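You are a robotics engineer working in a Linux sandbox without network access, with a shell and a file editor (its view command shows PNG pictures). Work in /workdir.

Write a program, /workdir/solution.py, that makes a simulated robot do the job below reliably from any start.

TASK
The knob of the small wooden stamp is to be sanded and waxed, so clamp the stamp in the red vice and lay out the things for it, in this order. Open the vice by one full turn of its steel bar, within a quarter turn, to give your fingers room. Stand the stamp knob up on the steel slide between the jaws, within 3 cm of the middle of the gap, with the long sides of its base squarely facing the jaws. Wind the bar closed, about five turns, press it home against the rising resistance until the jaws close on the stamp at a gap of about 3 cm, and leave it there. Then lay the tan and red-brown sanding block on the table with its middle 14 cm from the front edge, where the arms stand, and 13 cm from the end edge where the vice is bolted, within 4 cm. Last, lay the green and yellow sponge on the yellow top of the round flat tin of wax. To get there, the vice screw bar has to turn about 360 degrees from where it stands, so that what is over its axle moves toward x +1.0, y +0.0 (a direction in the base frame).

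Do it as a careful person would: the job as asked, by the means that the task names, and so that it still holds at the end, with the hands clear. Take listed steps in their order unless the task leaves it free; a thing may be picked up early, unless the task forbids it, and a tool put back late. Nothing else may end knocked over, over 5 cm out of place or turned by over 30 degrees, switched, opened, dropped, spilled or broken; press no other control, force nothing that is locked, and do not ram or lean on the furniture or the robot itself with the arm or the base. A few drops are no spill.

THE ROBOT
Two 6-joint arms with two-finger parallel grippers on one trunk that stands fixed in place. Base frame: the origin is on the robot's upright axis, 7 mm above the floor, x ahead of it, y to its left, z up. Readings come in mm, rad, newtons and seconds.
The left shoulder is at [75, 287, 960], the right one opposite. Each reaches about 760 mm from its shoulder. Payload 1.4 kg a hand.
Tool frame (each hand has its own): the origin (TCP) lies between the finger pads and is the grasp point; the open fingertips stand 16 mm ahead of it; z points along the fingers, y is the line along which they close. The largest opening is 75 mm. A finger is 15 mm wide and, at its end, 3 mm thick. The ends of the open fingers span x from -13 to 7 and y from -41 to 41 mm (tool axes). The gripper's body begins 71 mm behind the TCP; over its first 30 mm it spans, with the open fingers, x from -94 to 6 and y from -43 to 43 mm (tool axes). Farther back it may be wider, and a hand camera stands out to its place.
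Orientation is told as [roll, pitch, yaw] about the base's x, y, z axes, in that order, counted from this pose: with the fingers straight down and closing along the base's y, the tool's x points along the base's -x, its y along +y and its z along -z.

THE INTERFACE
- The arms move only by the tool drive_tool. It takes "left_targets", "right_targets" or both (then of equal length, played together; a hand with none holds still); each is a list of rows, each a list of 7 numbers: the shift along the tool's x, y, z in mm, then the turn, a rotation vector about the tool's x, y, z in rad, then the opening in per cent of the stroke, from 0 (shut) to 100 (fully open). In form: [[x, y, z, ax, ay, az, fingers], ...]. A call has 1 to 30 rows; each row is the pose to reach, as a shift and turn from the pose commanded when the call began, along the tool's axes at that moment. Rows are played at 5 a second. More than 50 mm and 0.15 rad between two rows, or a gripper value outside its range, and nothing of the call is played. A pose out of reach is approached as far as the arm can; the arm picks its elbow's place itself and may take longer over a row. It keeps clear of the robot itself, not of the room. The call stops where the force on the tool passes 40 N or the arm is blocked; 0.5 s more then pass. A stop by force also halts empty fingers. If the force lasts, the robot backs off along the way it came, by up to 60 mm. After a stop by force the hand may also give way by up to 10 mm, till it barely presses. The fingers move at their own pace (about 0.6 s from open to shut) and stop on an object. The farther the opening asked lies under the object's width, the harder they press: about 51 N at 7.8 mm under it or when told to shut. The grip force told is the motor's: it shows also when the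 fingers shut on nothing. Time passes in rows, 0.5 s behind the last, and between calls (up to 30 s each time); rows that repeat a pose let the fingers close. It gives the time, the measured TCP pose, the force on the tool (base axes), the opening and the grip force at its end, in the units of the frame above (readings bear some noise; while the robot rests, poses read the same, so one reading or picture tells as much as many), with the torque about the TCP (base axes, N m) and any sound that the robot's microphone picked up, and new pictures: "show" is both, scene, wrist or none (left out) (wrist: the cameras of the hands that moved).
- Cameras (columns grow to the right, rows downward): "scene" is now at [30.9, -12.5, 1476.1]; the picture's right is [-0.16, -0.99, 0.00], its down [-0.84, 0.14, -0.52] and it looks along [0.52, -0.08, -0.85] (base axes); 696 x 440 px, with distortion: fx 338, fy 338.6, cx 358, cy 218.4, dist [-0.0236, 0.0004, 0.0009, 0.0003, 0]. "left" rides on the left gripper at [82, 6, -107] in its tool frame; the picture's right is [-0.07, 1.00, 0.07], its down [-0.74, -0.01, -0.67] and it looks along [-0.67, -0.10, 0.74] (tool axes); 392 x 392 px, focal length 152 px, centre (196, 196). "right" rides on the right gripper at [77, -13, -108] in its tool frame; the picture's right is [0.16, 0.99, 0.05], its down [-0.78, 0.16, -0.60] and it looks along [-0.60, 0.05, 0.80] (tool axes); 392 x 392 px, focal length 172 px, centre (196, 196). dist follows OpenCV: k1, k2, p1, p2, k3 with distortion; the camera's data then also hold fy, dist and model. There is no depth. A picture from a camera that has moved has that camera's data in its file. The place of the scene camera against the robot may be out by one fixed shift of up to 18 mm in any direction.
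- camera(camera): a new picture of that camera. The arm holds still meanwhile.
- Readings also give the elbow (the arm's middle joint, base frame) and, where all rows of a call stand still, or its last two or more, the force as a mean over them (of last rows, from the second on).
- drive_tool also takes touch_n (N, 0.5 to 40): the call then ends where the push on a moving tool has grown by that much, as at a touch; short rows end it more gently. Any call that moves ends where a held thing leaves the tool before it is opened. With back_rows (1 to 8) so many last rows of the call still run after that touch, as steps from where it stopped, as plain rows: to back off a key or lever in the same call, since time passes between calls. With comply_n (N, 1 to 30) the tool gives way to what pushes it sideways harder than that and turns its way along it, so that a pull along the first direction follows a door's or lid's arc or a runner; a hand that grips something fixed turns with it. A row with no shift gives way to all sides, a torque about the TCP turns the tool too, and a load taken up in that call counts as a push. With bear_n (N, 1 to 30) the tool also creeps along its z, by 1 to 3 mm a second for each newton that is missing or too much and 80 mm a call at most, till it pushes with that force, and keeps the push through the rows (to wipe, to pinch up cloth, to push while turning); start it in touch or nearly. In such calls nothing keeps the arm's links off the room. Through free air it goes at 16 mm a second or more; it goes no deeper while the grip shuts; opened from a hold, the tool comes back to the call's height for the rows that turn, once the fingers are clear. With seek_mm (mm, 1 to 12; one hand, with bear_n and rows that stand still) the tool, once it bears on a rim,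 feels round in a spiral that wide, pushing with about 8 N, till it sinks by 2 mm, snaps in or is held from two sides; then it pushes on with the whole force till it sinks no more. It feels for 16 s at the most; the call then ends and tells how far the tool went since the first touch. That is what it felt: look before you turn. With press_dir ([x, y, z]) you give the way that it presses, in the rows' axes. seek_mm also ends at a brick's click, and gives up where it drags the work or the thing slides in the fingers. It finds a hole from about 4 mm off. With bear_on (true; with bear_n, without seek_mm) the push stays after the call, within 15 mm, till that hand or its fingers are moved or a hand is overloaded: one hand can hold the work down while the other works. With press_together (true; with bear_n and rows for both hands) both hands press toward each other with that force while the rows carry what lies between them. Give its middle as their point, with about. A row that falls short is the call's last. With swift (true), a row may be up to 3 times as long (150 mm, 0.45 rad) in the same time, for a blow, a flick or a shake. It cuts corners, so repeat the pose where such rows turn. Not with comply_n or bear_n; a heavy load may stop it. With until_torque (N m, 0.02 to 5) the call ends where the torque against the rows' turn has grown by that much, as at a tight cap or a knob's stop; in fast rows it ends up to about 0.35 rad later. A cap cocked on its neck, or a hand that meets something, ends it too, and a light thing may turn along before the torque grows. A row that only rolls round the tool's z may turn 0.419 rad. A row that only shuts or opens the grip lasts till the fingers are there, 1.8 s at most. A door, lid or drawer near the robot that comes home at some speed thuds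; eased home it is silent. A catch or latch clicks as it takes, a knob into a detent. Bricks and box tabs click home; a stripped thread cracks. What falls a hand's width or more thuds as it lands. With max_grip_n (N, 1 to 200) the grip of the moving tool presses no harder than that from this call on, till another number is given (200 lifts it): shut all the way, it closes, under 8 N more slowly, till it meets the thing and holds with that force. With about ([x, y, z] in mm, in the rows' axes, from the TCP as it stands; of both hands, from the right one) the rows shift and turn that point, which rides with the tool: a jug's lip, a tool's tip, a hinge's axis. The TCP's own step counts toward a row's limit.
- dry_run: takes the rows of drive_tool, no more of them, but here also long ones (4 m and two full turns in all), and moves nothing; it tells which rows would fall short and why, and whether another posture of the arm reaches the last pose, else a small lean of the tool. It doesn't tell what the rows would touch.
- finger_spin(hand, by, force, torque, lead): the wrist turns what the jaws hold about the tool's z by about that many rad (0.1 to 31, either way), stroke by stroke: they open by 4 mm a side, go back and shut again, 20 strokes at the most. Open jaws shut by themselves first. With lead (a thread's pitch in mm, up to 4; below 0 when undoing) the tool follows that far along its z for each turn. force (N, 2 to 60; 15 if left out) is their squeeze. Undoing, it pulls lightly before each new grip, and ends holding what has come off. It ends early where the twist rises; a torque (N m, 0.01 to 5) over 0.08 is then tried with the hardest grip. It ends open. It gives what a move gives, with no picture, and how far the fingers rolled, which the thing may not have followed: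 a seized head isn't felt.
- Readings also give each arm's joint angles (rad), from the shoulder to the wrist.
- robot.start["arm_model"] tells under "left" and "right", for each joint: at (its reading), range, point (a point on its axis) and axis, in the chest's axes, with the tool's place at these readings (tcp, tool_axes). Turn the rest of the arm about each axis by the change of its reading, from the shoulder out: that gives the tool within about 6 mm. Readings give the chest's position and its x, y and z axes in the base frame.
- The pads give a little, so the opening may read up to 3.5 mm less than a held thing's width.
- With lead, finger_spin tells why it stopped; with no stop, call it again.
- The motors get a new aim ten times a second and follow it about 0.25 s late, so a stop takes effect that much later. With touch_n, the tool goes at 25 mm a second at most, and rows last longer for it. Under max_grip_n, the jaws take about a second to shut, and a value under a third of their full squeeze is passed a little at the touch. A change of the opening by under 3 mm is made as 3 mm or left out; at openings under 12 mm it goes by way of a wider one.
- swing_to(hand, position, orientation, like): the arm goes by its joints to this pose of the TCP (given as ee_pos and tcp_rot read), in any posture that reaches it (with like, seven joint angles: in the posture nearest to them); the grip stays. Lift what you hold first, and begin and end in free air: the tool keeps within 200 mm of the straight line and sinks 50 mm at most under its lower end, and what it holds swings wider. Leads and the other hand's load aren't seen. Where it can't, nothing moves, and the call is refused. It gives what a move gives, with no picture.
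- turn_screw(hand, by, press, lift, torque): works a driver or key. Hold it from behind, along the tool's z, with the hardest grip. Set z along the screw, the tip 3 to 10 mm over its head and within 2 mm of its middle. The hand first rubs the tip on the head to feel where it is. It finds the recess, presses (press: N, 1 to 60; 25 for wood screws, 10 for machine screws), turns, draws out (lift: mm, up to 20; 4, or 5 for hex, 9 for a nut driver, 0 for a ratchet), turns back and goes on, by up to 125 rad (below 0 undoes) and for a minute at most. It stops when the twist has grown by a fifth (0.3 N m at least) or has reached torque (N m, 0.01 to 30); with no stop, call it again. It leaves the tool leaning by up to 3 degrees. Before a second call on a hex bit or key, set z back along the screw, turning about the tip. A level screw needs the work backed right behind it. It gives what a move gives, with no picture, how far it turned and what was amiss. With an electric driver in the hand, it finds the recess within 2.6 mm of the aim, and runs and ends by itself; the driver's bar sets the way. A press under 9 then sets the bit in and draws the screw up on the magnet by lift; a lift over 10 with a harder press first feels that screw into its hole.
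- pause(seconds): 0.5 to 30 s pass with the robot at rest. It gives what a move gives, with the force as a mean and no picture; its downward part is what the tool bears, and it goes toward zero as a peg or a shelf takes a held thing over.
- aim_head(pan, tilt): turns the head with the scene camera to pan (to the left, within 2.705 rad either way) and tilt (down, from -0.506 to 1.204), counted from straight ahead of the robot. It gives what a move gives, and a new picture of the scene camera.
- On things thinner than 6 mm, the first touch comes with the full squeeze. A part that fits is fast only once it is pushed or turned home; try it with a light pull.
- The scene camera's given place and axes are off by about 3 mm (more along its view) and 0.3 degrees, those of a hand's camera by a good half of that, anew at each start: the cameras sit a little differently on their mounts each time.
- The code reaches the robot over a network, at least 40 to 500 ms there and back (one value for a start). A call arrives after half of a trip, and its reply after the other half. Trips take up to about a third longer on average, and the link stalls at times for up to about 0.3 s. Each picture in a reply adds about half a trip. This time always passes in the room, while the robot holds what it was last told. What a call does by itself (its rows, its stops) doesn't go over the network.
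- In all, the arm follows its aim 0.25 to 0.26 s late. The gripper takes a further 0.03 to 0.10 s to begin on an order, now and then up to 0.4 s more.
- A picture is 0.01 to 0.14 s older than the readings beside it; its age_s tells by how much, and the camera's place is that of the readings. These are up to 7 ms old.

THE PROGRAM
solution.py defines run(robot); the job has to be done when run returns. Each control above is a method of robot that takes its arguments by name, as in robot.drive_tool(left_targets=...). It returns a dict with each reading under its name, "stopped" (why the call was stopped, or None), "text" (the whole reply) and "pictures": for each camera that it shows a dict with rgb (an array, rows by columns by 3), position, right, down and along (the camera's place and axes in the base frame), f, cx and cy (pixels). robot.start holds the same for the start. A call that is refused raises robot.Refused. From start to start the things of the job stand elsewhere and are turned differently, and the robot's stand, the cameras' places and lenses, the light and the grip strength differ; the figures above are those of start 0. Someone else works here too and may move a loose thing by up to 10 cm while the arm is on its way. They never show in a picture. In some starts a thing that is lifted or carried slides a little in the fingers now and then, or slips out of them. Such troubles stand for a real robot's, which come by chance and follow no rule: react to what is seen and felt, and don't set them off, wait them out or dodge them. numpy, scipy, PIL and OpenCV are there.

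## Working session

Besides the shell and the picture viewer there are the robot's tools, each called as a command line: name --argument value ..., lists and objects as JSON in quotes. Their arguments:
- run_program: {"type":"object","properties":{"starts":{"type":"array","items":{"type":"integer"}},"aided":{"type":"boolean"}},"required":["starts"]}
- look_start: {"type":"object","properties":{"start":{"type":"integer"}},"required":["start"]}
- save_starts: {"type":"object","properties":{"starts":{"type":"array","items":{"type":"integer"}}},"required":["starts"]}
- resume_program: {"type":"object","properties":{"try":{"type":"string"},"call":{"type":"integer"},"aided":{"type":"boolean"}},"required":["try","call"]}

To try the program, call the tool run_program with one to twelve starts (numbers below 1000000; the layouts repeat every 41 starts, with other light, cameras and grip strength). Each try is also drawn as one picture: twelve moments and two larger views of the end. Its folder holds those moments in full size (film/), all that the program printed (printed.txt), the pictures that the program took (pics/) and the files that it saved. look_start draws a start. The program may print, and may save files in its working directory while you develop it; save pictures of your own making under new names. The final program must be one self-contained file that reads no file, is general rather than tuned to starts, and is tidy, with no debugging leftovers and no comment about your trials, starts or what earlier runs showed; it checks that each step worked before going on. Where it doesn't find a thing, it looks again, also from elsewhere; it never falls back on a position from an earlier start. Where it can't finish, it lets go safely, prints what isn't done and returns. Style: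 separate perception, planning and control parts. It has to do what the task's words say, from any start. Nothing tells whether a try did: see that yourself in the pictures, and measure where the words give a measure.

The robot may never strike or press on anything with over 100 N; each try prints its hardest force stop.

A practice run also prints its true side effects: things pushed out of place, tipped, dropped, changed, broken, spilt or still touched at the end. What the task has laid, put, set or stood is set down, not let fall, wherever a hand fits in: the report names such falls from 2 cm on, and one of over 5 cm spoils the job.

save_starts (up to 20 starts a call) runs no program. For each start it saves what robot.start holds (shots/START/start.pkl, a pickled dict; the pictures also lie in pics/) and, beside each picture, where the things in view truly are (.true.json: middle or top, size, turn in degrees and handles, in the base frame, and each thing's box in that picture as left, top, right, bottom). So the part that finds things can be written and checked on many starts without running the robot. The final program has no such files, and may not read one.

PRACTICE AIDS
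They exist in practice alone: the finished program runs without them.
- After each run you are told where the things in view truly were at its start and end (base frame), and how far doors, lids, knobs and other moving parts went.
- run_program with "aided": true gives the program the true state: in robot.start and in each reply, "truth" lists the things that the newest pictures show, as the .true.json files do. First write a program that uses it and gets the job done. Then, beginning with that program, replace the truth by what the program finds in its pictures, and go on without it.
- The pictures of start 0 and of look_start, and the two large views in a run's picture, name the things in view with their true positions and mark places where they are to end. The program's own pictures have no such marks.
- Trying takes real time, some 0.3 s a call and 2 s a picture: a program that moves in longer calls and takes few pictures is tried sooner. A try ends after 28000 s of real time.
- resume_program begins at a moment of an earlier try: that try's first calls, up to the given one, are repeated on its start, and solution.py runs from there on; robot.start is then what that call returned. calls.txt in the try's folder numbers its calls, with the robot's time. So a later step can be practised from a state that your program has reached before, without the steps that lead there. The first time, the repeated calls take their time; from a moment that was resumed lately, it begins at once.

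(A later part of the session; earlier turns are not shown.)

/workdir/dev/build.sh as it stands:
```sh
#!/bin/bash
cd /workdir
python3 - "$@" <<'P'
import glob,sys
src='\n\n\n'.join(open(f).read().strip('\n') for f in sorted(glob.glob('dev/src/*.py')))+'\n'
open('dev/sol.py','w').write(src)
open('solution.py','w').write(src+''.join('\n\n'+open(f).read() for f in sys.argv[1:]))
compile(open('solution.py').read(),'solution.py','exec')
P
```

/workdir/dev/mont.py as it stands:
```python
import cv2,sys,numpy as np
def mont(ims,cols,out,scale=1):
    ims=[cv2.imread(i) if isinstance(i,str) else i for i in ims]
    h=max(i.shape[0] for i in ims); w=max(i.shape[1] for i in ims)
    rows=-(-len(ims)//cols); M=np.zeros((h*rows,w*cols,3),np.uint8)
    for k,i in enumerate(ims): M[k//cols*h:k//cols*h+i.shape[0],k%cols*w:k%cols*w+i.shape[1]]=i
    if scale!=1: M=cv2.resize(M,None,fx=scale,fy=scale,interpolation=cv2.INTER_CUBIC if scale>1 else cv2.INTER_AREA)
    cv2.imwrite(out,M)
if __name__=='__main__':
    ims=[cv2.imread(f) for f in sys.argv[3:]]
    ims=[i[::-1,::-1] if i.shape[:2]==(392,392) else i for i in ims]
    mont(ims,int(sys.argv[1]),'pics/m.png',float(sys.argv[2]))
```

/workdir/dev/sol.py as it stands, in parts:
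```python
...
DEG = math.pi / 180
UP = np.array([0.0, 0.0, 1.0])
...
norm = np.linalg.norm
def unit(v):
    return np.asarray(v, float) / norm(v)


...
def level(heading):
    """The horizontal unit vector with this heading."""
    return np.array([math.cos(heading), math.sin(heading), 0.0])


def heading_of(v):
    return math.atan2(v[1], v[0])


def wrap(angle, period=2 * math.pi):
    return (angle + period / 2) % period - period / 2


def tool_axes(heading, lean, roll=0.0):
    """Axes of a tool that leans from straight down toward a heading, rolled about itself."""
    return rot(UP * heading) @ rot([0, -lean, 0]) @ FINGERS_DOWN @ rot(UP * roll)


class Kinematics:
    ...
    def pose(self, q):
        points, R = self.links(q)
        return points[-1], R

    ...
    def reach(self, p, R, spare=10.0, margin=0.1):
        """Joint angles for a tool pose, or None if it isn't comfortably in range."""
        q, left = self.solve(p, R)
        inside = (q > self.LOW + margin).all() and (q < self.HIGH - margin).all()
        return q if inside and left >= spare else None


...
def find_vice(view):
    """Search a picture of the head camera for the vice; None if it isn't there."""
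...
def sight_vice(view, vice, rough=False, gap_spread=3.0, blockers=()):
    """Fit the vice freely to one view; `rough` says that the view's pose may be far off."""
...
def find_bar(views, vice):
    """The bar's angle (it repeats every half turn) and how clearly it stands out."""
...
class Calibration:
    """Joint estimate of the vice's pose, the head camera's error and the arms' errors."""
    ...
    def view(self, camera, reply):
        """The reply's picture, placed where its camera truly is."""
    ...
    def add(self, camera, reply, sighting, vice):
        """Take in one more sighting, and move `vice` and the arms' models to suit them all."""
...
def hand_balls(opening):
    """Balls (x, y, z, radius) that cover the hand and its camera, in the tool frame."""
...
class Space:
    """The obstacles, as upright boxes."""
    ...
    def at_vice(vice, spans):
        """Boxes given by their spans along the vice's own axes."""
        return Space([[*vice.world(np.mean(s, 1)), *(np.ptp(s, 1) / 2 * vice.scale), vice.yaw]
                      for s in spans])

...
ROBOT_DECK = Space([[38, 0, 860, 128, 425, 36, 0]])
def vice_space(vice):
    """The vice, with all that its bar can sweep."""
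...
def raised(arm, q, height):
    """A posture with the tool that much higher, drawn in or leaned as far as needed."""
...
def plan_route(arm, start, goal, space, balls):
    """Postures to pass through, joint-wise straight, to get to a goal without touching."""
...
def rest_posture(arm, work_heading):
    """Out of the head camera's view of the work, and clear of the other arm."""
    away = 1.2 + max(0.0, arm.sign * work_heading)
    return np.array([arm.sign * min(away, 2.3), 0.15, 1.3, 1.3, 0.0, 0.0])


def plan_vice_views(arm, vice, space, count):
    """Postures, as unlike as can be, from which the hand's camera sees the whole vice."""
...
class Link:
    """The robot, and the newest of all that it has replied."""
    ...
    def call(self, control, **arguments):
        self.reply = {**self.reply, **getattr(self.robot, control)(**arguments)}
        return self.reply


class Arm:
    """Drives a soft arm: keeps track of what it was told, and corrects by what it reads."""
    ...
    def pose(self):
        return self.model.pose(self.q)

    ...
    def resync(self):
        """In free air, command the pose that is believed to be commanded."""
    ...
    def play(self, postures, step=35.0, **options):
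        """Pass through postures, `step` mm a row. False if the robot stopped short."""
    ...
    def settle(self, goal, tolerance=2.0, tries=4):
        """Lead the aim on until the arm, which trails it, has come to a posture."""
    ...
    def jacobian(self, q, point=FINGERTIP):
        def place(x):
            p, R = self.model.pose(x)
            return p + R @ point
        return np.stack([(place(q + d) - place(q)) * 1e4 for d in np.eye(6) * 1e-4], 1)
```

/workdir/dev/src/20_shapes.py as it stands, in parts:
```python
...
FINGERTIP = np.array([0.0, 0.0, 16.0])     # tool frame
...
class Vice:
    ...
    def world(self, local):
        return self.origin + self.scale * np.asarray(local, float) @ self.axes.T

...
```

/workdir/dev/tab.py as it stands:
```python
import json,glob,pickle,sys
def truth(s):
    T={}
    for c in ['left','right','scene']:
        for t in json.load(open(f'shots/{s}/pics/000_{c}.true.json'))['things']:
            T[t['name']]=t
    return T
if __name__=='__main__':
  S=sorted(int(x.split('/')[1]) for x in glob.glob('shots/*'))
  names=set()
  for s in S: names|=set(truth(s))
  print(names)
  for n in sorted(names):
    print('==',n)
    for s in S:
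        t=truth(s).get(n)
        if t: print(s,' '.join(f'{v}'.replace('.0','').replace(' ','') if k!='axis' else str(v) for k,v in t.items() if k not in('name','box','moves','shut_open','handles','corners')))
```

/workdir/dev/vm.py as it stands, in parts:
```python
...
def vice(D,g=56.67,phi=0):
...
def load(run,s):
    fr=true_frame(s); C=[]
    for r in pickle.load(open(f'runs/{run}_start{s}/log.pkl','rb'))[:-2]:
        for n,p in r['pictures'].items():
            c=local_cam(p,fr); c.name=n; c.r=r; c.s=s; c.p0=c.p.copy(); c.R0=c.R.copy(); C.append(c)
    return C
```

View /workdir/start0/pics/000_scene.png

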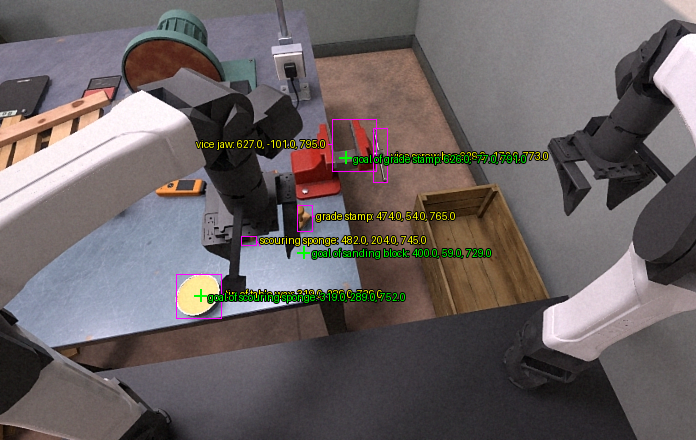

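```bash
cd /workdir && python3 -c "
import json
for x in json.load(open('shots/0/pics/000_scene.true.json'))['things']: print(x)"; ls runs/010_start0 runs/010_start0/pics runs/007_start36/pics; cat runs/010_start0/printed.txt | head -80
```

```text
{'name': 'vice screw bar', 'centre': [629.0, -172.0, 773.0], 'handles': [[629.0, -173.0, 773.0]], 'moves': 'turns', 'axis': [-0.03, 1.0, 0.0], 'pivot': [629.0, -156.0, 773.0], 'now': 3400.0, 'shut_open': [0.0, 200.0], 'box': [373, 128, 387, 182]}
{'name': 'grade stamp', 'centre': [474.0, 54.0, 765.0], 'size': [49.0, 28.0, 72.0], 'yaw': -44.0, 'tilt': 0, 'foot_top_z': [729.0, 801.0], 'box': [297, 205, 312, 231]}
{'name': 'vice jaw', 'centre': [627.0, -101.0, 795.0], 'moves': 'slides', 'axis': [0.03, -1.0, 0.0], 'now': 53.5, 'shut_open': [0.0, 76.0], 'box': [332, 119, 376, 171]}
{'name': 'sanding block', 'centre': [598.0, 148.0, 743.0], 'size': [100.0, 58.0, 27.0], 'yaw': 102.0, 'tilt': 0, 'foot_top_z': [729.0, 757.0]}
{'name': 'right front corner of the table', 'top': [397.0, 154.0, 729.0], 'size': [425.0, 236.0], 'yaw': -88.0}
{'name': 'scouring sponge', 'centre': [482.0, 204.0, 745.0], 'corners': [[529.0, 185.0, 745.0], [517.0, 240.0, 732.0], [434.0, 223.0, 732.0], [446.0, 168.0, 732.0]], 'top_z': 759.0, 'box': [241, 236, 256, 245]}
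{'name': 'tin of table wax', 'centre': [319.0, 289.0, 739.0], 'size': [91.0, 91.0, 20.0], 'yaw': -86.0, 'tilt': 0, 'foot_top_z': [729.0, 749.0], 'box': [176, 274, 221, 318]}
runs/007_start36/pics:
000_left.json
000_left.png
000_right.json
000_right.png
000_scene.json
000_scene.png
006_scene.json
006_scene.png
007_scene.json
007_scene.png
008_scene.json
008_scene.png
011_right.json
011_right.png
014_right.json
014_right.png
018_right.json
018_right.png
022_right.json
022_right.png
026_right.json
026_right.png
029_right.json
029_right.png
033_right.json
033_right.png
037_right.json
037_right.png
041_right.json
041_right.png
045_right.json
045_right.png
049_right.json
049_right.png
053_right.json
053_right.png
057_right.json
057_right.png
060_right.json
060_right.png
064_right.json
064_right.png
068_right.json
068_right.png
075_left.json
075_left.png
078_left.json
078_left.png
082_left.json
082_left.png
086_left.json
086_left.png
089_left.json
089_left.png
093_left.json
093_left.png
097_left.json
097_left.png
100_left.json
100_left.png
106_left.json
106_left.png
109_left.json
109_left.png

runs/010_start0:
calls.txt
film
film.png
log.pkl
pics
printed.txt
solution.py

runs/010_start0/pics:
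000_left.json
000_left.png
000_right.json
000_right.png
000_scene.json
000_scene.png
006_scene.json
006_scene.png
007_scene.json
007_scene.png
010_left.json
010_left.png
012_left.json
012_left.png
015_left.json
015_left.png
017_left.json
017_left.png
023_right.json
023_right.png
025_right.json
025_right.png
028_right.json
028_right.png
031_right.json
031_right.png
033_right.json
033_right.png
037_right.json
037_right.png
056_right.json
056_right.png
078_right.json
078_right.png
088_right.json
088_right.png
105_right.json
105_right.png
127_right.json
127_right.png
left 0.86 left 0.94 left 0.81 left 0.82 right 0.9 right 0.83 right 0.82 right 0.86 right 0.92 bar -18.0 1.9630606847103158 gap 56.62155539749806 hub err [-3.6 -5.   1.7]
sight q 0.69 gap 52.3+-0.5 true 56.7 [1.7 7.7 1. ] [-20.    2.7] -20.0
after 3544.8 7.800000000000182 [-8.7 66.6 71.2 -7.1 61.  51.2]
sight q 0.57 gap 51.3+-1.0 true 59.1 [ 3.   3.2 -1.8] [-58.    1.6] -55.19999999999982
   -90 r 66 d 17 bar   34.9 lead [ 0.1 -0.1 -0.6  0.2 -0.1  0.1] Ftrv [-0.2  0.1  0.3]
   -72 r 66 d 18 bar   16.5 lead [-0.1 -1.2 -0.  -0.  -0.  -0.1] Ftrv [ 0.2 -0.6 -0.7]
   -57 r 59 d 11 bar   10.1 lead [ 0.2 -1.2 -0.2  0.2  1.6  0.1] Ftrv [ 1.9 -0.7 -0.3]
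   -43 r 58 d 12 bar    9.5 lead [ 0.4 -1.3  0.2 -0.6  2.9  0.6] Ftrv [ 3.  -1.   0.5]
   -25 r 57 d 12 bar    8.0 lead [ 0.7 -1.2  0.1 -0.6  3.6  0.8] Ftrv [3.5 0.  1.3]
    -9 r 57 d 13 bar    7.3 lead [ 1.  -1.4  0.1  0.1  4.1  0.6] Ftrv [3.3 1.7 1.7]
     9 r 59 d 14 bar    7.3 lead [ 1.2 -1.5 -0.   0.6  4.   0.4] Ftrv [2.2 2.5 2.2]
    15 r 61 d 15 bar    7.0 lead [ 1.3 -1.9 -0.9 -0.8  4.9  0.6] Ftrv [3.7 2.4 2.7]
    21 r 61 d 16 bar   10.5 lead [ 1.4 -2.6 -1.3 -2.1  4.5  0.7] Ftrv [4.8 1.6 3.1]
    35 r 62 d 17 bar   14.4 lead [ 1.5 -2.8 -1.6 -3.   3.6  0.8] Ftrv [5.  1.4 3.8]
    52 r 61 d 17 bar   21.1 lead [ 1.4 -2.6 -1.8 -3.3  3.1  1. ] Ftrv [4.6 2.4 3.7]
    76 r 76 d 23 bar   20.5 lead [ 0.8 -1.  -1.4 -3.3  2.2  0.6] Ftrv [2.7 3.1 2.7]
    92 r 75 d 22 bar   20.6 lead [ 0.4  0.4 -1.8 -2.   0.5  0.3] Ftrv [1.9 1.6 1.8]
   103 r 71 d 21 bar   20.3 lead [ 0.   0.7 -1.  -1.1 -1.2  0.1] Ftrv [2.  0.2 0.8]
after 3722.9 5.900000000000091 [-9.  66.4 71.  -6.3 61.4 50.4]
sight q 0.57 gap 53.8+-1.1 true 62.0 [ 0.3  2.1 -0.9] [-54.    2.1] -57.09999999999991
after 3755.1 -6.900000000000091 [-10.1  73.1  81.6 -25.9  61.3  50.8]
sight q 0.82 gap 61.6+-0.5 true 62.6 [-0.5 -2.  -0.2] [-24.    2.5] -24.90000000000009
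after 3660.5 -6.5 [ -9.2  83.7  63.6 -16.4  61.2  50.5]
sight q 0.70 gap 60.4+-1.8 true 61.0 [ 0.8 -4.7 -2.3] [58.   1.7] 60.5
    98 r 49 d 16 bar  -37.2 lead [ 0.3 -0.4  0.  -0.6 -0.3  0.5] Ftrv [-1.   0.3  0.8]
    79 r 56 d 18 bar  -18.6 lead [ 0.  -1.   0.6 -0.7 -0.4  0.3] Ftrv [-0.8  0.3 -0.1]
    69 r 60 d 15 bar  -14.0 lead [-0.1 -0.6  0.9  0.5  1.1  0.1] Ftrv [ 1.3  1.3 -0.9]
    54 r 58 d 15 bar  -13.6 lead [-0.1 -0.5  0.8  1.8  1.7 -0.3] Ftrv [ 2.4  2.1 -1.4]
    41 r 59 d 16 bar  -13.5 lead [-0.1 -0.2  1.1  1.8  2.1 -0.6] Ftrv [ 2.   2.9 -1.5]
    31 r 63 d 17 bar  -11.3 lead [-0.1  0.8  0.9  1.6  1.2 -0.7] Ftrv [ 1.9  1.8 -0.8]
    20 r 62 d 17 bar   -9.8 lead [-0.1  1.6  0.8  1.3  0.2 -0.6] Ftrv [ 2.   0.9 -0.2]
     6 r 61 d 17 bar  -12.2 lead [-0.1  1.8  0.6  1.8 -1.  -0.7] Ftrv [ 2.9  0.6 -0. ]
    -8 r 59 d 16 bar  -17.4 lead [ 0.   2.   0.5  2.1 -1.9 -0.6] Ftrv [3.7 0.9 0.4]
   -23 r 58 d 16 bar  -21.7 lead [ 0.   2.2  0.2  2.7 -2.1 -0.7] Ftrv [3.8 2.1 0.4]
   -44 r 72 d 16 bar  -19.9 lead [ 0.1  1.4 -0.1  0.9 -1.6 -0.3] Ftrv [2.1 1.4 0.6]
   -59 r 67 d 16 bar  -21.2 lead [ 0.2  1.1 -0.9  0.5 -1.7 -0. ] Ftrv [2.1 1.1 1.1]
   -76 r 61 d 15 bar  -22.0 lead [ 0.3  0.7 -0.6 -0.4 -1.9  0.1] Ftrv [2.5 1.1 1.5]
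   -93 r 57 d 15 bar  -21.1 lead [ 0.3  1.  -0.7 -0.9 -1.6  0.2] Ftrv [2.3 1.4 1.7]
   -98 r 59 d 15 bar  -19.8 lead [ 0.4  1.  -1.1 -0.6 -1.4  0.2] Ftrv [1.9 1.5 1.8]
after 3481.8 -5.199999999999818 [ -8.8  83.7  64.5 -17.1  61.2  50.9]
sight q 0.72 gap 58.7+-1.1 true 58.0 [ 1.4 -5.4 -2.3] [58.   1.7] 61.80000000000018
after 3298.5 -8.5 [ -8.4  83.8  63.1 -16.8  61.   51.5]
```

```bash
cd /workdir && python3 dev/mont.py 2 1.3 runs/010_start0/pics/007_scene.png runs/007_start36/pics/007_scene.png runs/007_start2/pics/007_scene.png runs/007_start39/pics/007_scene.png; cp pics/m.png pics/m2.png;  python3 dev/mont.py 4 1.1 runs/010_start0/pics/0{10,12,15,17}_left.png runs/010_start0/pics/0{23,25,28,31}_right.png
```

```text
(no output)
```

View /workdir/pics/m2.png

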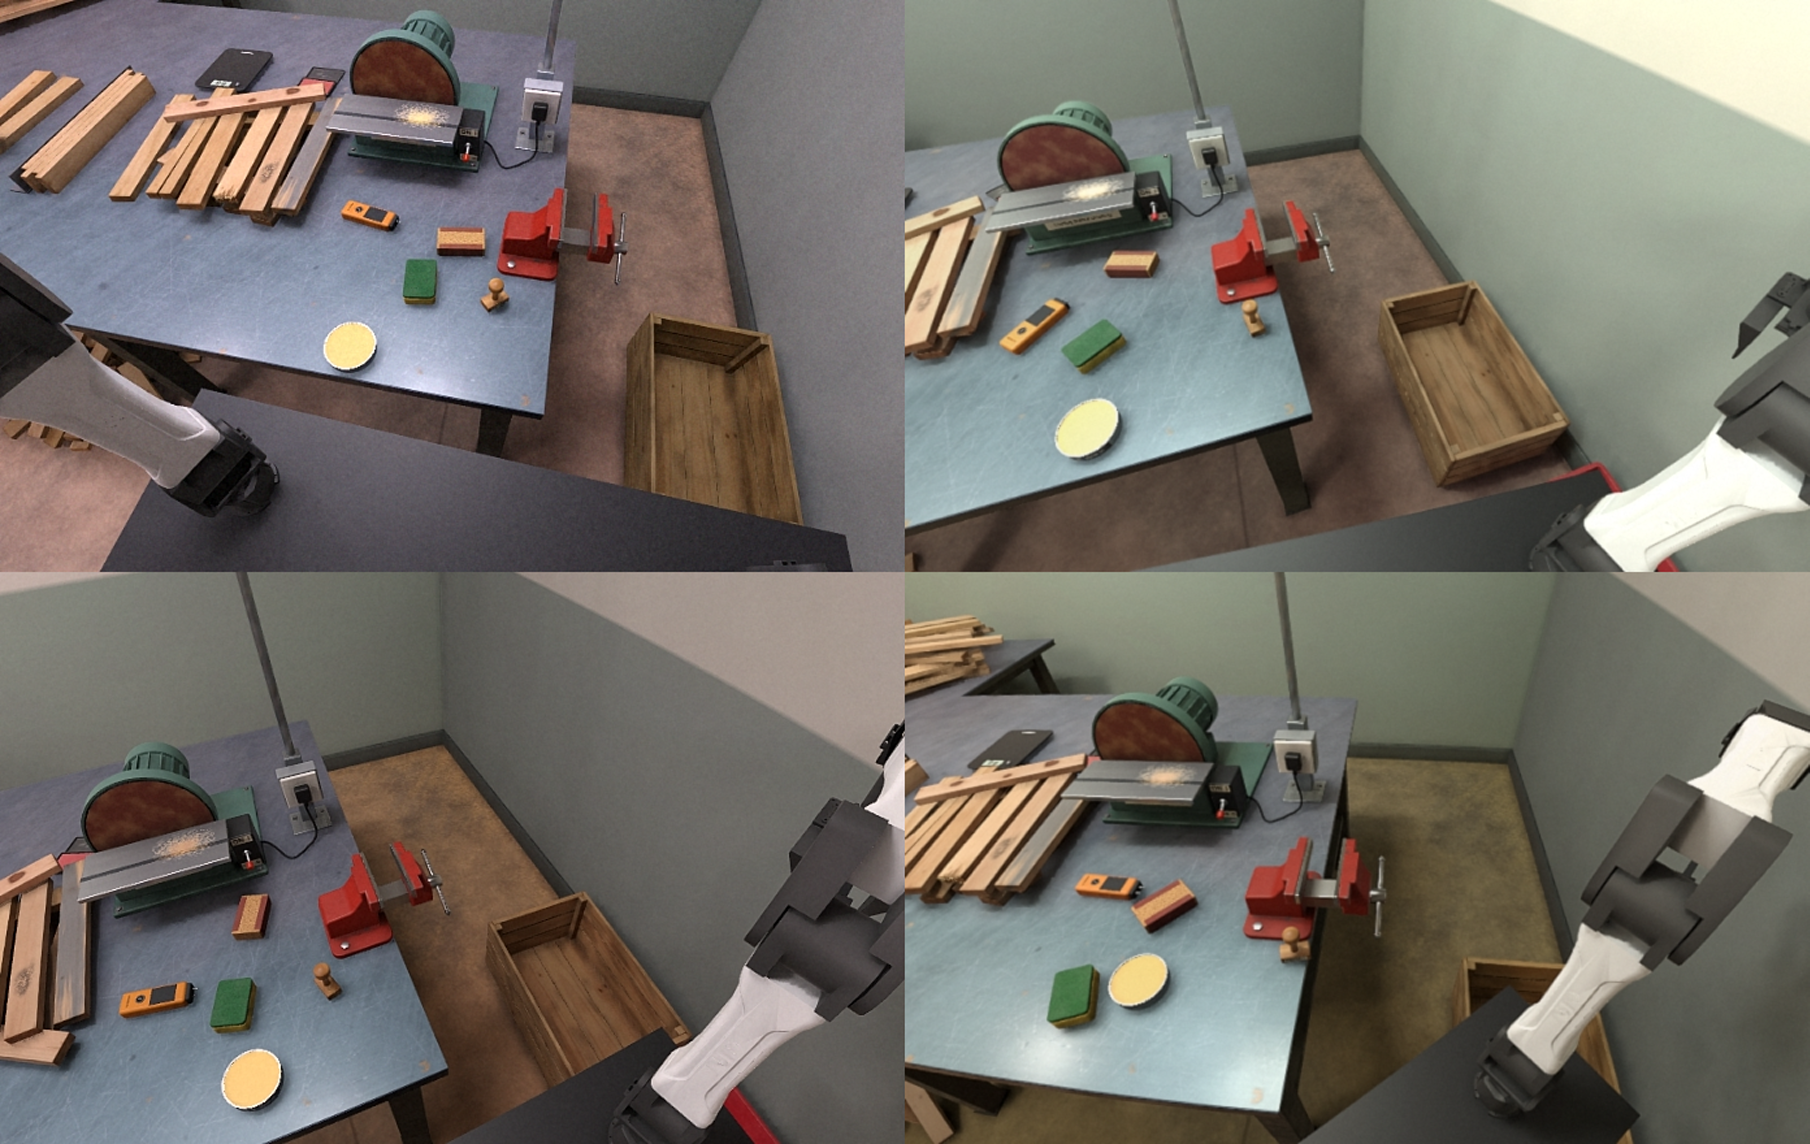

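View /workdir/pics/m.png

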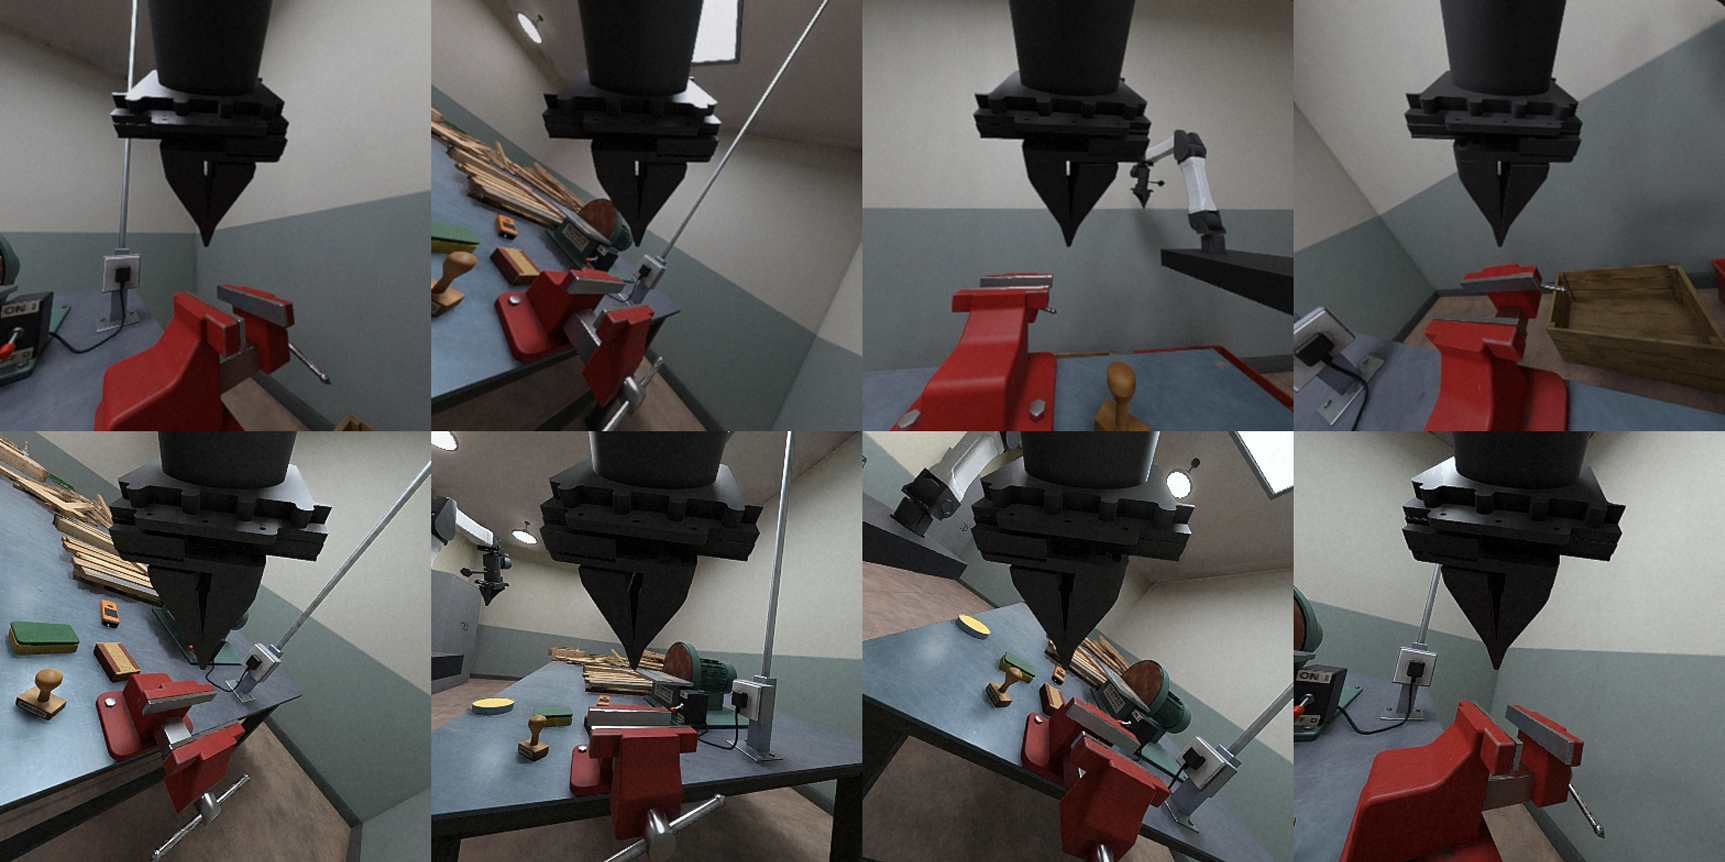

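```bash
cd /workdir && cat > dev/t11.py <<'E'
from sol import *
from tab import truth
rows=[]
for s in range(41):
    T=truth(s); out=[s]
    for n in ('sanding block','grade stamp','scouring sponge','tin of table wax'):
        t=T.get(n)
        if not t: out.append((0,'-')); continue
        c=np.array(t['centre']); 
        yaw=t['yaw']*DEG if 'yaw' in t else heading_of(np.array(t['corners'][0])-t['corners'][3])
        o=[]
        for y in (300,-300):
            d=c-[60,y,0]; o.append('%3.0f/%3.0f'%(norm(d[:2]),wrap(yaw-heading_of(d),np.pi)/DEG))
        out.append((min(norm((c-[60,y,0])[:2]) for y in (300,-300)),' '.join(o)+(' '+str([int(x) for x in t['size']])+' z%d'%t['foot_top_z'][0] if n[1]=='a' else '')))
    rows.append(out)
for r in sorted(rows,key=lambda r:-r[1][0]): print('%2d'%r[0],' | '.join(x[1] for x in r[1:]))
E
python3 dev/t11.py
```

```text
36 730/ 75 973/ 37 [108, 62, 31] z803 | 557/ 43 624/-18 | 510/ 33 846/-11 | 335/-17 729/-71
11 712/ 44 986/  7 [123, 66, 32] z832 | 420/ 39 584/-33 | 478/  6 872/-35 | -
28 711/-13 842/-58 [117, 68, 32] z807 | 643/-36 640/ 88 | 488/  8 761/-44 | 365/  9 719/-47
21 706/-69 897/ 69 [109, 62, 31] z816 | 543/-63 606/ 55 | 467/ 34 720/-22 | 322/ 76 595/  0
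 2 706/ -3 777/-50 [98, 58, 27] z728 | 552/ 52 537/-15 | 507/ 90 660/ 30 | 374/ 14 555/-63
19 705/-75 854/ 61 [108, 70, 33] z825 | 574/-51 548/ 65 | 514/ 86 749/ 33 | 319/ 66 641/ -2
 6 703/ 87 794/ 41 [114, 60, 31] z796 | 558/-43 527/ 70 | 433/ 46 631/-19 | 274/-85 556/  9
 1 693/-47 888/-90 [121, 61, 31] z825 | 557/ 71 646/ 12 | 498/ 57 725/  2 | 349/ -9 714/-66
39 705/-54 689/ 75 [111, 68, 30] z801 | 621/-62 402/ 50 | 536/ -4 705/-59 | 538/-12 610/-74
 5 688/-72 938/ 68 [114, 66, 33] z808 | 406/-60 628/ 53 | 512/ 74 861/ 31 | 327/ 24 746/-28
25 686/  6 869/-37 [122, 67, 30] z809 | 573/ 39 525/-27 | 490/ 68 794/ 19 | 352/-64 730/ 62
 9 679/ 49 784/  1 [113, 66, 32] z802 | 585/-72 576/ 46 | 485/ 21 772/-30 | 318/ 65 666/  1
27 677/ 84 893/ 41 [119, 66, 29] z820 | 473/  3 641/-60 | 479/ 86 715/ 30 | 339/ -9 704/-67
34 664/ -2 809/-49 [109, 62, 29] z749 | 557/ 41 461/-30 | 446/-73 633/ 42 | 280/ -8 585/-88
40 658/ 32 751/-18 [114, 64, 33] z827 | 475/-70 624/ 46 | 361/ 60 671/ -3 | 332/-62 521/ 32
 7 655/-58 773/ 73 [116, 62, 31] z828 | 598/-61 525/ 55 | 483/ 24 733/-30 | 343/ 35 619/-35
16 648/-85 796/ 47 [125, 61, 29] z827 | 546/ 71 527/  4 | 491/ 54 694/ -4 | 293/-82 626/ 27
10 647/-83 723/ 46 [112, 61, 27] z742 | 511/ 44 585/-22 | 452/ 23 663/-38 | 363/-50 541/ 50
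12 640/-76 771/ 55 [110, 65, 30] z805 | 482/ 11 624/-54 | 481/ 23 711/-34 | 341/ 48 721/ -8
35 638/-58 760/ 72 [120, 60, 31] z810 | 481/ 84 540/ 13 | 413/ 34 675/-28 | 305/-74 565/ 25
26 634/ 15 845/-30 [106, 58, 27] z769 | 472/-86 479/ 15 | 419/ 67 642/  2 | 252/ 68 621/ -5
32 629/-46 752/ 83 [113, 65, 31] z808 | 500/-47 493/ 58 | 400/ 12 724/-44 | 288/-85 592/ 18
15 629/  1 776/-48 [106, 60, 27] z742 | 451/-84 543/ 22 | 439/ 35 670/-26 | 279/ 70 567/-12
30 628/ 69 755/ 19 [101, 65, 27] z760 | 545/ 77 487/  6 | 470/ 68 650/  6 | 274/-56 544/ 36
18 619/ 85 813/ 38 [105, 61, 29] z802 | 531/-25 652/-85 | 471/ 78 768/ 27 | 323/ 34 665/-30
23 614/  9 757/-42 [106, 62, 28] z748 | 494/ 52 531/-20 | 473/ 45 643/-18 | 301/-84 652/ 29
29 613/-30 830/-77 [108, 56, 28] z747 | 481/-70 556/ 40 | 407/-74 622/ 38 | 227/ 17 642/-52
22 605/ 45 803/ -3 [117, 60, 30] z807 | 565/ 53 574/-11 | 438/ 74 722/ 18 | 324/ 71 648/  4
24 596/ 11 848/-34 [109, 62, 32] z821 | 466/ 62 683/  2 | 378/ 39 741/-14 | 357/-63 609/ 45
17 594/-75 684/ 50 [117, 64, 30] z823 | 586/ 83 448/ 13 | 481/ 72 718/ 16 | 311/ 55 545/-29
14 583/-68 708/ 58 [105, 59, 29] z790 | 480/ 81 538/  9 | 400/-88 588/ 20 | 278/-59 514/ 28
 8 581/-70 715/ 56 [117, 62, 31] z821 | 453/ 15 576/-55 | 469/ 78 782/ 28 | 305/-53 613/ 54
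13 577/-54 742/ 74 [106, 56, 29] z756 | 506/ 51 605/-13 | 432/-79 627/ 35 | 366/-58 702/ 63
 3 568/-50 686/ 74 [99, 59, 29] z761 | 497/ 77 517/  4 | 387/ 83 673/ 21 | 349/ 31 532/-52
38 566/ 20 777/-30 [108, 65, 32] z816 | 563/ -3 560/-68 | 419/ 65 659/  2 | 299/ 25 574/-56
 0 559/-62 700/ 62 [100, 58, 27] z729 | 482/-13 545/-85 | 433/ 24 657/-38 | 259/-84 643/ 28
31 813/-52 549/ 81 [103, 62, 29] z759 | 675/ 67 330/  4 | 612/ 88 390/ 19 | 539/ 53 482/-19
33 494/ 26 684/-32 [96, 57, 28] z729 | 483/-38 479/ 65 | 391/-77 525/ 22 | 287/-34 476/ 45
20 830/-73 493/ 61 [102, 58, 27] z755 | 637/-39 323/ 72 | 665/ 35 485/-25 | 542/  3 478/-69
 4 783/-48 477/ 83 [110, 61, 30] z745 | 627/-72 277/ 36 | 606/-87 410/ 24 | 479/-87 356/  2
37 816/ 56 409/ 11 [97, 55, 29] z738 | 727/ 86 312/ 32 | 647/ 86 428/ 22 | 536/ 88 415/ 11
```

```bash
cd /workdir
cat > dev/h.py <<'E'
import pickle
np.set_printoptions(suppress=True,precision=1,linewidth=200)
def TT(r): return {x['name']:x for x in r.get('truth',[])}
class H:
    def __init__(s,robot):
        s.link=link=Link(robot); s.arms=arms={k:Arm(link,k) for k in('left','right')}; s.cal=cal=Calibration({k:a.model for k,a in arms.items()})
        pan=robot.start['head pan, tilt'][0]; s.log=log=[]
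        for a in arms.values():
            a.resync(); a.opening=0; a.play([raised(a.model,a.aim,max(10,1000-a.pose[0][2])),rest_posture(a.model,pan)])
        r=link.call('camera',camera='scene'); s.vice=vice=find_vice(cal.view('scene',r))
        d=vice.world([-130,150,0])-r['pictures']['scene']['position']; s.pan=pan=heading_of(d)
        r=link.call('aim_head',pan=pan,tilt=math.atan2(-d[2],norm(d[:2]))); log.append(('cal','scene',r)); s.T=TT(r)
        cal.add('scene',r,sight_vice(cal.view('scene',r),vice),vice)
        views=[]
        for k,n in(('right',5),('left',5)):
            a=arms[k]
            for q in plan_vice_views(a.model,vice,s.space(),n):
                s.go(a,q); r=s.shot(k,'cal'); g=sight_vice(cal.view(k,r),vice,True)
                if g: cal.add(k,r,g,vice); views.append((k,r))
                else: print('nosight',k)
            s.park(a)
        vice.gap=float(np.median([x[2].gap for x in cal.records]))
        vice.bar,c=find_bar([cal.view(*x) for x in views],vice); print('bar %.0f %.1f gap %.1f'%(vice.bar/DEG,c,vice.gap),'hub err',vice.hub-s.T['vice screw bar']['centre'])
    def space(s): return vice_space(s.vice)+ROBOT_DECK+Space.at_vice(s.vice,[[(-380,1000),(-10,2000),(-60,0)],[(-250,150),(-10,600),(0,80)],[(190,1000),(-10,2000),(0,300)]])
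    def go(s,a,q): a.play(plan_route(a.model,a.aim,q,s.space(),hand_balls(a.opening)))
    def park(s,a): s.go(a,rest_posture(a.model,s.pan))
    def shot(s,k,tag):
        r=s.link.call('camera',camera=k); s.log.append((tag,k,r)); s.T.update(TT(r)); return r
    def save(s):
        v=s.vice; pickle.dump(dict(log=s.log,x=s.cal.x,vice=(v.origin,v.yaw,v.scale,v.gap,v.bar)),open('log.pkl','wb'))
E
cat > dev/e6.py <<'E'
def run(robot):
    h=H(robot)
    try: test(h)
    finally: h.save()
def test(h):
    A=h.arms['left']; M=A.model; N='sanding block'
    t=h.T[N]; c=np.array(t['centre']); c[2]=t['foot_top_z'][1]; out=level(heading_of(c-M.mount)); ax=level(t['yaw']*DEG)
    if ax@out>0: ax=-ax
    tip=c+ax*t['size'][0]*0.28
    def post(tip,roll):
        for lean in np.arange(35,72,1)*DEG:
            R=tool_axes(heading_of(tip-M.mount),lean,roll); q=M.reach(tip-R@FINGERTIP,R,14,0.15)
            if q is not None: return q
    roll=np.pi/2
    h.go(A,post(tip+70*UP-20*out,roll)); h.shot('left','blk')
    q=post(tip+20*UP,roll); A.play([q]); print('settle',A.settle(q)); h.shot('left','blk')
    def T():
        p,R=A.pose; return p+R@FINGERTIP
    def rep(s): 
        b=TT(h.link.reply).get(N); print(s,T()-tip,b and (b['centre'],b['yaw'],b['tilt']))
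    q=post(tip,roll); lead=A.aim-A.q
    for F in (0,1,2,3):
        A.play([q+A.jacobian(q).T@(-F*UP)/A.STIFFNESS],step=10); rep(F)
    d=unit(h.vice.world([-236,122,0])*[1,1,0]-tip*[1,1,0])
    for k in range(1,9):
        q=post(tip+d*20*k,roll)
        A.play([q+A.jacobian(q).T@(-F*UP+1.5*d)/A.STIFFNESS],step=10); rep(d*20*k)
    h.shot('left','blk');h.shot('scene','blk')
    A.play([A.q,post(T()+50*UP,roll)],step=15); rep('up')
E
dev/build.sh dev/h.py dev/e6.py
```

```text
(no output)
```

run_program --starts '[36,19]' --aided true

```text
start 36: the program ran to its end; ended at 100 s after 53 calls; force stops 0; side effects: none; picture: runs/011_start36/film.png
truly, at the start (base frame, mm): vice screw bar middle [748.0, -105.0, 850.0], turned to 3400.0 degrees (shut 0.0, open 200.0); grade stamp middle [565.0, 66.0, 842.0], turned -162.0 degrees; vice jaw middle [740.0, -30.0, 875.0], slid to 57.8 (shut 0.0, open 82.0); sanding block middle [789.0, 344.0, 819.0], turned -102.0 degrees; right front corner of the table top [468.0, 223.0, 803.0], turned -83.0 degrees; scouring sponge middle [564.0, 379.0, 820.0]; tin of table wax middle [391.0, 350.0, 814.0], turned -8.0 degrees; moisture meter power key middle [620.0, 530.0, 829.0], slid to -0.0 (shut 0.0, open 2.0); moisture meter middle [647.0, 511.0, 817.0], turned -35.0 degrees
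truly, at the end (base frame, mm): vice screw bar middle [748.0, -105.0, 850.0], turned to 3400.0 degrees (shut 0.0, open 200.0); grade stamp middle [565.0, 66.0, 842.0], turned -162.0 degrees; vice jaw middle [740.0, -30.0, 875.0], slid to 57.8 (shut 0.0, open 82.0); sanding block middle [669.0, 263.0, 819.0], turned -110.0 degrees; right front corner of the table top [468.0, 223.0, 803.0], turned -83.0 degrees; scouring sponge middle [564.0, 379.0, 820.0]; tin of table wax middle [391.0, 350.0, 814.0], turned -8.0 degrees; sander switch middle [926.0, 297.0, 862.0], turned to -22.0 degrees (shut -22.0, open 22.0); moisture meter middle [647.0, 511.0, 817.0], turned -35.0 degrees; disc sander cord middle [1009.0, 189.0, 830.0]; disc sander plug middle [1044.0, 147.0, 942.0], turned -83.0 degrees; sanding disc middle [983.0, 479.0, 961.0], turned to 0.0 degrees (shut 0.0, open 360.0)
truly, parts that move: vice screw bar turns from 0 (shut) to 200 (open) degrees: 3400 at the start, 3400 to 3400 on the way, 3400 at the end; vice jaw slides from 0 (shut) to 82 (open) mm: 57.8 at the start, 57.8 to 57.8 on the way, 57.8 at the end; moisture meter power key slides from 0 (shut) to 2 (open) mm: -0 at the start, -0 to -0 on the way, -0 at the end; sander switch turns from -22 (shut) to 22 (open) degrees: -22 at the start, -22 to -22 on the way, -22 at the end; sanding disc turns from 0 (shut) to 360 (open) degrees: 0 at the start, 0 to 0 on the way, 0 at the end
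bar -20 1.7 gap 56.9 hub err [-6.1  2.  -1.7]
settle 1.639085576958878
0 [ 2.2  1.3 12.6] ([789.0, 344.0, 819.0], -102.0, 0)
1 [-1.4  0.   1.9] ([789.0, 344.0, 819.0], -102.0, 0)
2 [-1.9  1.5 -3.3] ([789.0, 344.0, 819.0], -102.0, 0)
3 [-2.1  0.  -3.2] ([789.0, 344.0, 819.0], -102.0, 0)
[-17.  -10.6   0. ] [-15.2  -8.8  -3.1] ([777.0, 338.0, 819.0], -103.0, 0)
[-33.9 -21.2   0. ] [-32.7 -20.   -4. ] ([766.0, 330.0, 819.0], -104.0, 0)
[-50.9 -31.8   0. ] [-48.5 -30.3  -4.2] ([751.0, 319.0, 819.0], -104.0, 0)
[-67.9 -42.3   0. ] [-66.8 -41.7  -4.3] ([734.0, 307.0, 819.0], -106.0, 0)
[-84.8 -52.9   0. ] [-84.7 -53.   -4.9] ([717.0, 296.0, 819.0], -106.0, 0)
[-101.8  -63.5    0. ] [-101.4  -63.4   -4.7] ([701.0, 285.0, 819.0], -108.0, 0)
[-118.8  -74.1    0. ] [-118.4  -74.7   -4.2] ([685.0, 274.0, 819.0], -109.0, 0)
[-135.8  -84.7    0. ] [-136.1  -84.9   -4.5] ([668.0, 263.0, 819.0], -110.0, 0)
up [-136.9  -83.4   33.7] ([669.0, 263.0, 819.0], -110.0, 0)

start 19: the program ran to its end; ended at 96 s after 50 calls; force stops 0; side effects: none; picture: runs/011_start19/film.png
truly, at the start (base frame, mm): vice screw bar middle [683.0, -221.0, 873.0], turned to 3400.0 degrees (shut 0.0, open 200.0); grade stamp middle [534.0, -24.0, 865.0], turned -85.0 degrees; vice jaw middle [686.0, -142.0, 898.0], slid to 59.6 (shut 0.0, open 84.0); sanding block middle [757.0, 193.0, 841.0], turned -84.0 degrees; right front corner of the table top [449.0, 157.0, 825.0], turned -92.0 degrees; scouring sponge middle [571.0, 247.0, 842.0]; tin of table wax middle [376.0, 258.0, 836.0], turned 58.0 degrees; moisture meter power key middle [677.0, 388.0, 851.0], slid to -0.0 (shut 0.0, open 2.0); moisture meter middle [709.0, 376.0, 838.0], turned -20.0 degrees
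truly, at the end (base frame, mm): vice screw bar middle [683.0, -221.0, 873.0], turned to 3400.0 degrees (shut 0.0, open 200.0); grade stamp middle [534.0, -24.0, 865.0], turned -85.0 degrees; vice jaw middle [686.0, -142.0, 898.0], slid to 59.6 (shut 0.0, open 84.0); sanding block middle [618.0, 115.0, 841.0], turned -92.0 degrees; right front corner of the table top [449.0, 157.0, 825.0], turned -92.0 degrees; scouring sponge middle [571.0, 247.0, 842.0]; tin of table wax middle [376.0, 258.0, 836.0], turned 58.0 degrees; sander switch middle [926.0, 162.0, 885.0], turned to -22.0 degrees (shut -22.0, open 22.0); disc sander cord middle [995.0, 39.0, 852.0]
truly, parts that move: vice screw bar turns from 0 (shut) to 200 (open) degrees: 3400 at the start, 3400 to 3400 on the way, 3400 at the end; vice jaw slides from 0 (shut) to 84 (open) mm: 59.6 at the start, 59.6 to 59.6 on the way, 59.6 at the end; moisture meter power key slides from 0 (shut) to 2 (open) mm: -0 at the start, -0 to -0 on the way, -0 at the end; sander switch turns from -22 (shut) to 22 (open) degrees: -22 at the start, -22 to -22 on the way, -22 at the end; sanding disc turns from 0 (shut) to 360 (open) degrees: 0 at the start, 0 to 0 on the way, 0 at the end
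bar -20 2.4 gap 56.3 hub err [ 4.9 -8.7 -0.8]
settle 1.2375395187760008
0 [ 0.3  0.3 10.7] ([757.0, 193.0, 841.0], -84.0, 0)
1 [-1.5  0.4  2.3] ([757.0, 193.0, 841.0], -84.0, 0)
2 [-1.9 -1.5  1.6] ([757.0, 193.0, 841.0], -84.0, 0)
3 [-0.5 -0.3  0.6] ([757.0, 193.0, 841.0], -84.0, 0)
[-17.3 -10.1   0. ] [-12.9  -9.7   0.9] ([749.0, 188.0, 841.0], -84.0, 0)
[-34.5 -20.2   0. ] [-29.3 -19.    0.4] ([732.0, 178.0, 841.0], -85.0, 0)
[-51.8 -30.4   0. ] [-46.5 -28.3  -0. ] ([714.0, 168.0, 841.0], -86.0, 0)
[-69.  -40.5   0. ] [-65.8 -40.4  -1.3] ([691.0, 157.0, 841.0], -87.0, 0)
[-86.3 -50.6   0. ] [-84.7 -50.5  -2.5] ([672.0, 147.0, 841.0], -88.0, 0)
[-103.5  -60.7    0. ] [-101.6  -60.3   -2.8] ([654.0, 136.0, 841.0], -90.0, 0)
[-120.8  -70.8    0. ] [-118.2  -70.3   -2.9] ([637.0, 126.0, 841.0], -91.0, 0)
[-138.  -81.    0.] [-136.6  -80.7   -2.8] ([618.0, 115.0, 841.0], -92.0, 0)
up [-137.4  -79.    36.1] ([618.0, 115.0, 841.0], -92.0, 0)
```

```bash
cd /workdir; ls runs/011_start19/pics/*.png | tail -4;  python3 dev/mont.py 3 1.4 $(ls runs/011_start19/pics/*left.png | tail -3) $(ls runs/011_start36/pics/*left.png | tail -3)
```

```text
runs/011_start19/pics/042_left.png
runs/011_start19/pics/045_left.png
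runs/011_start19/pics/060_left.png
runs/011_start19/pics/061_scene.png
```

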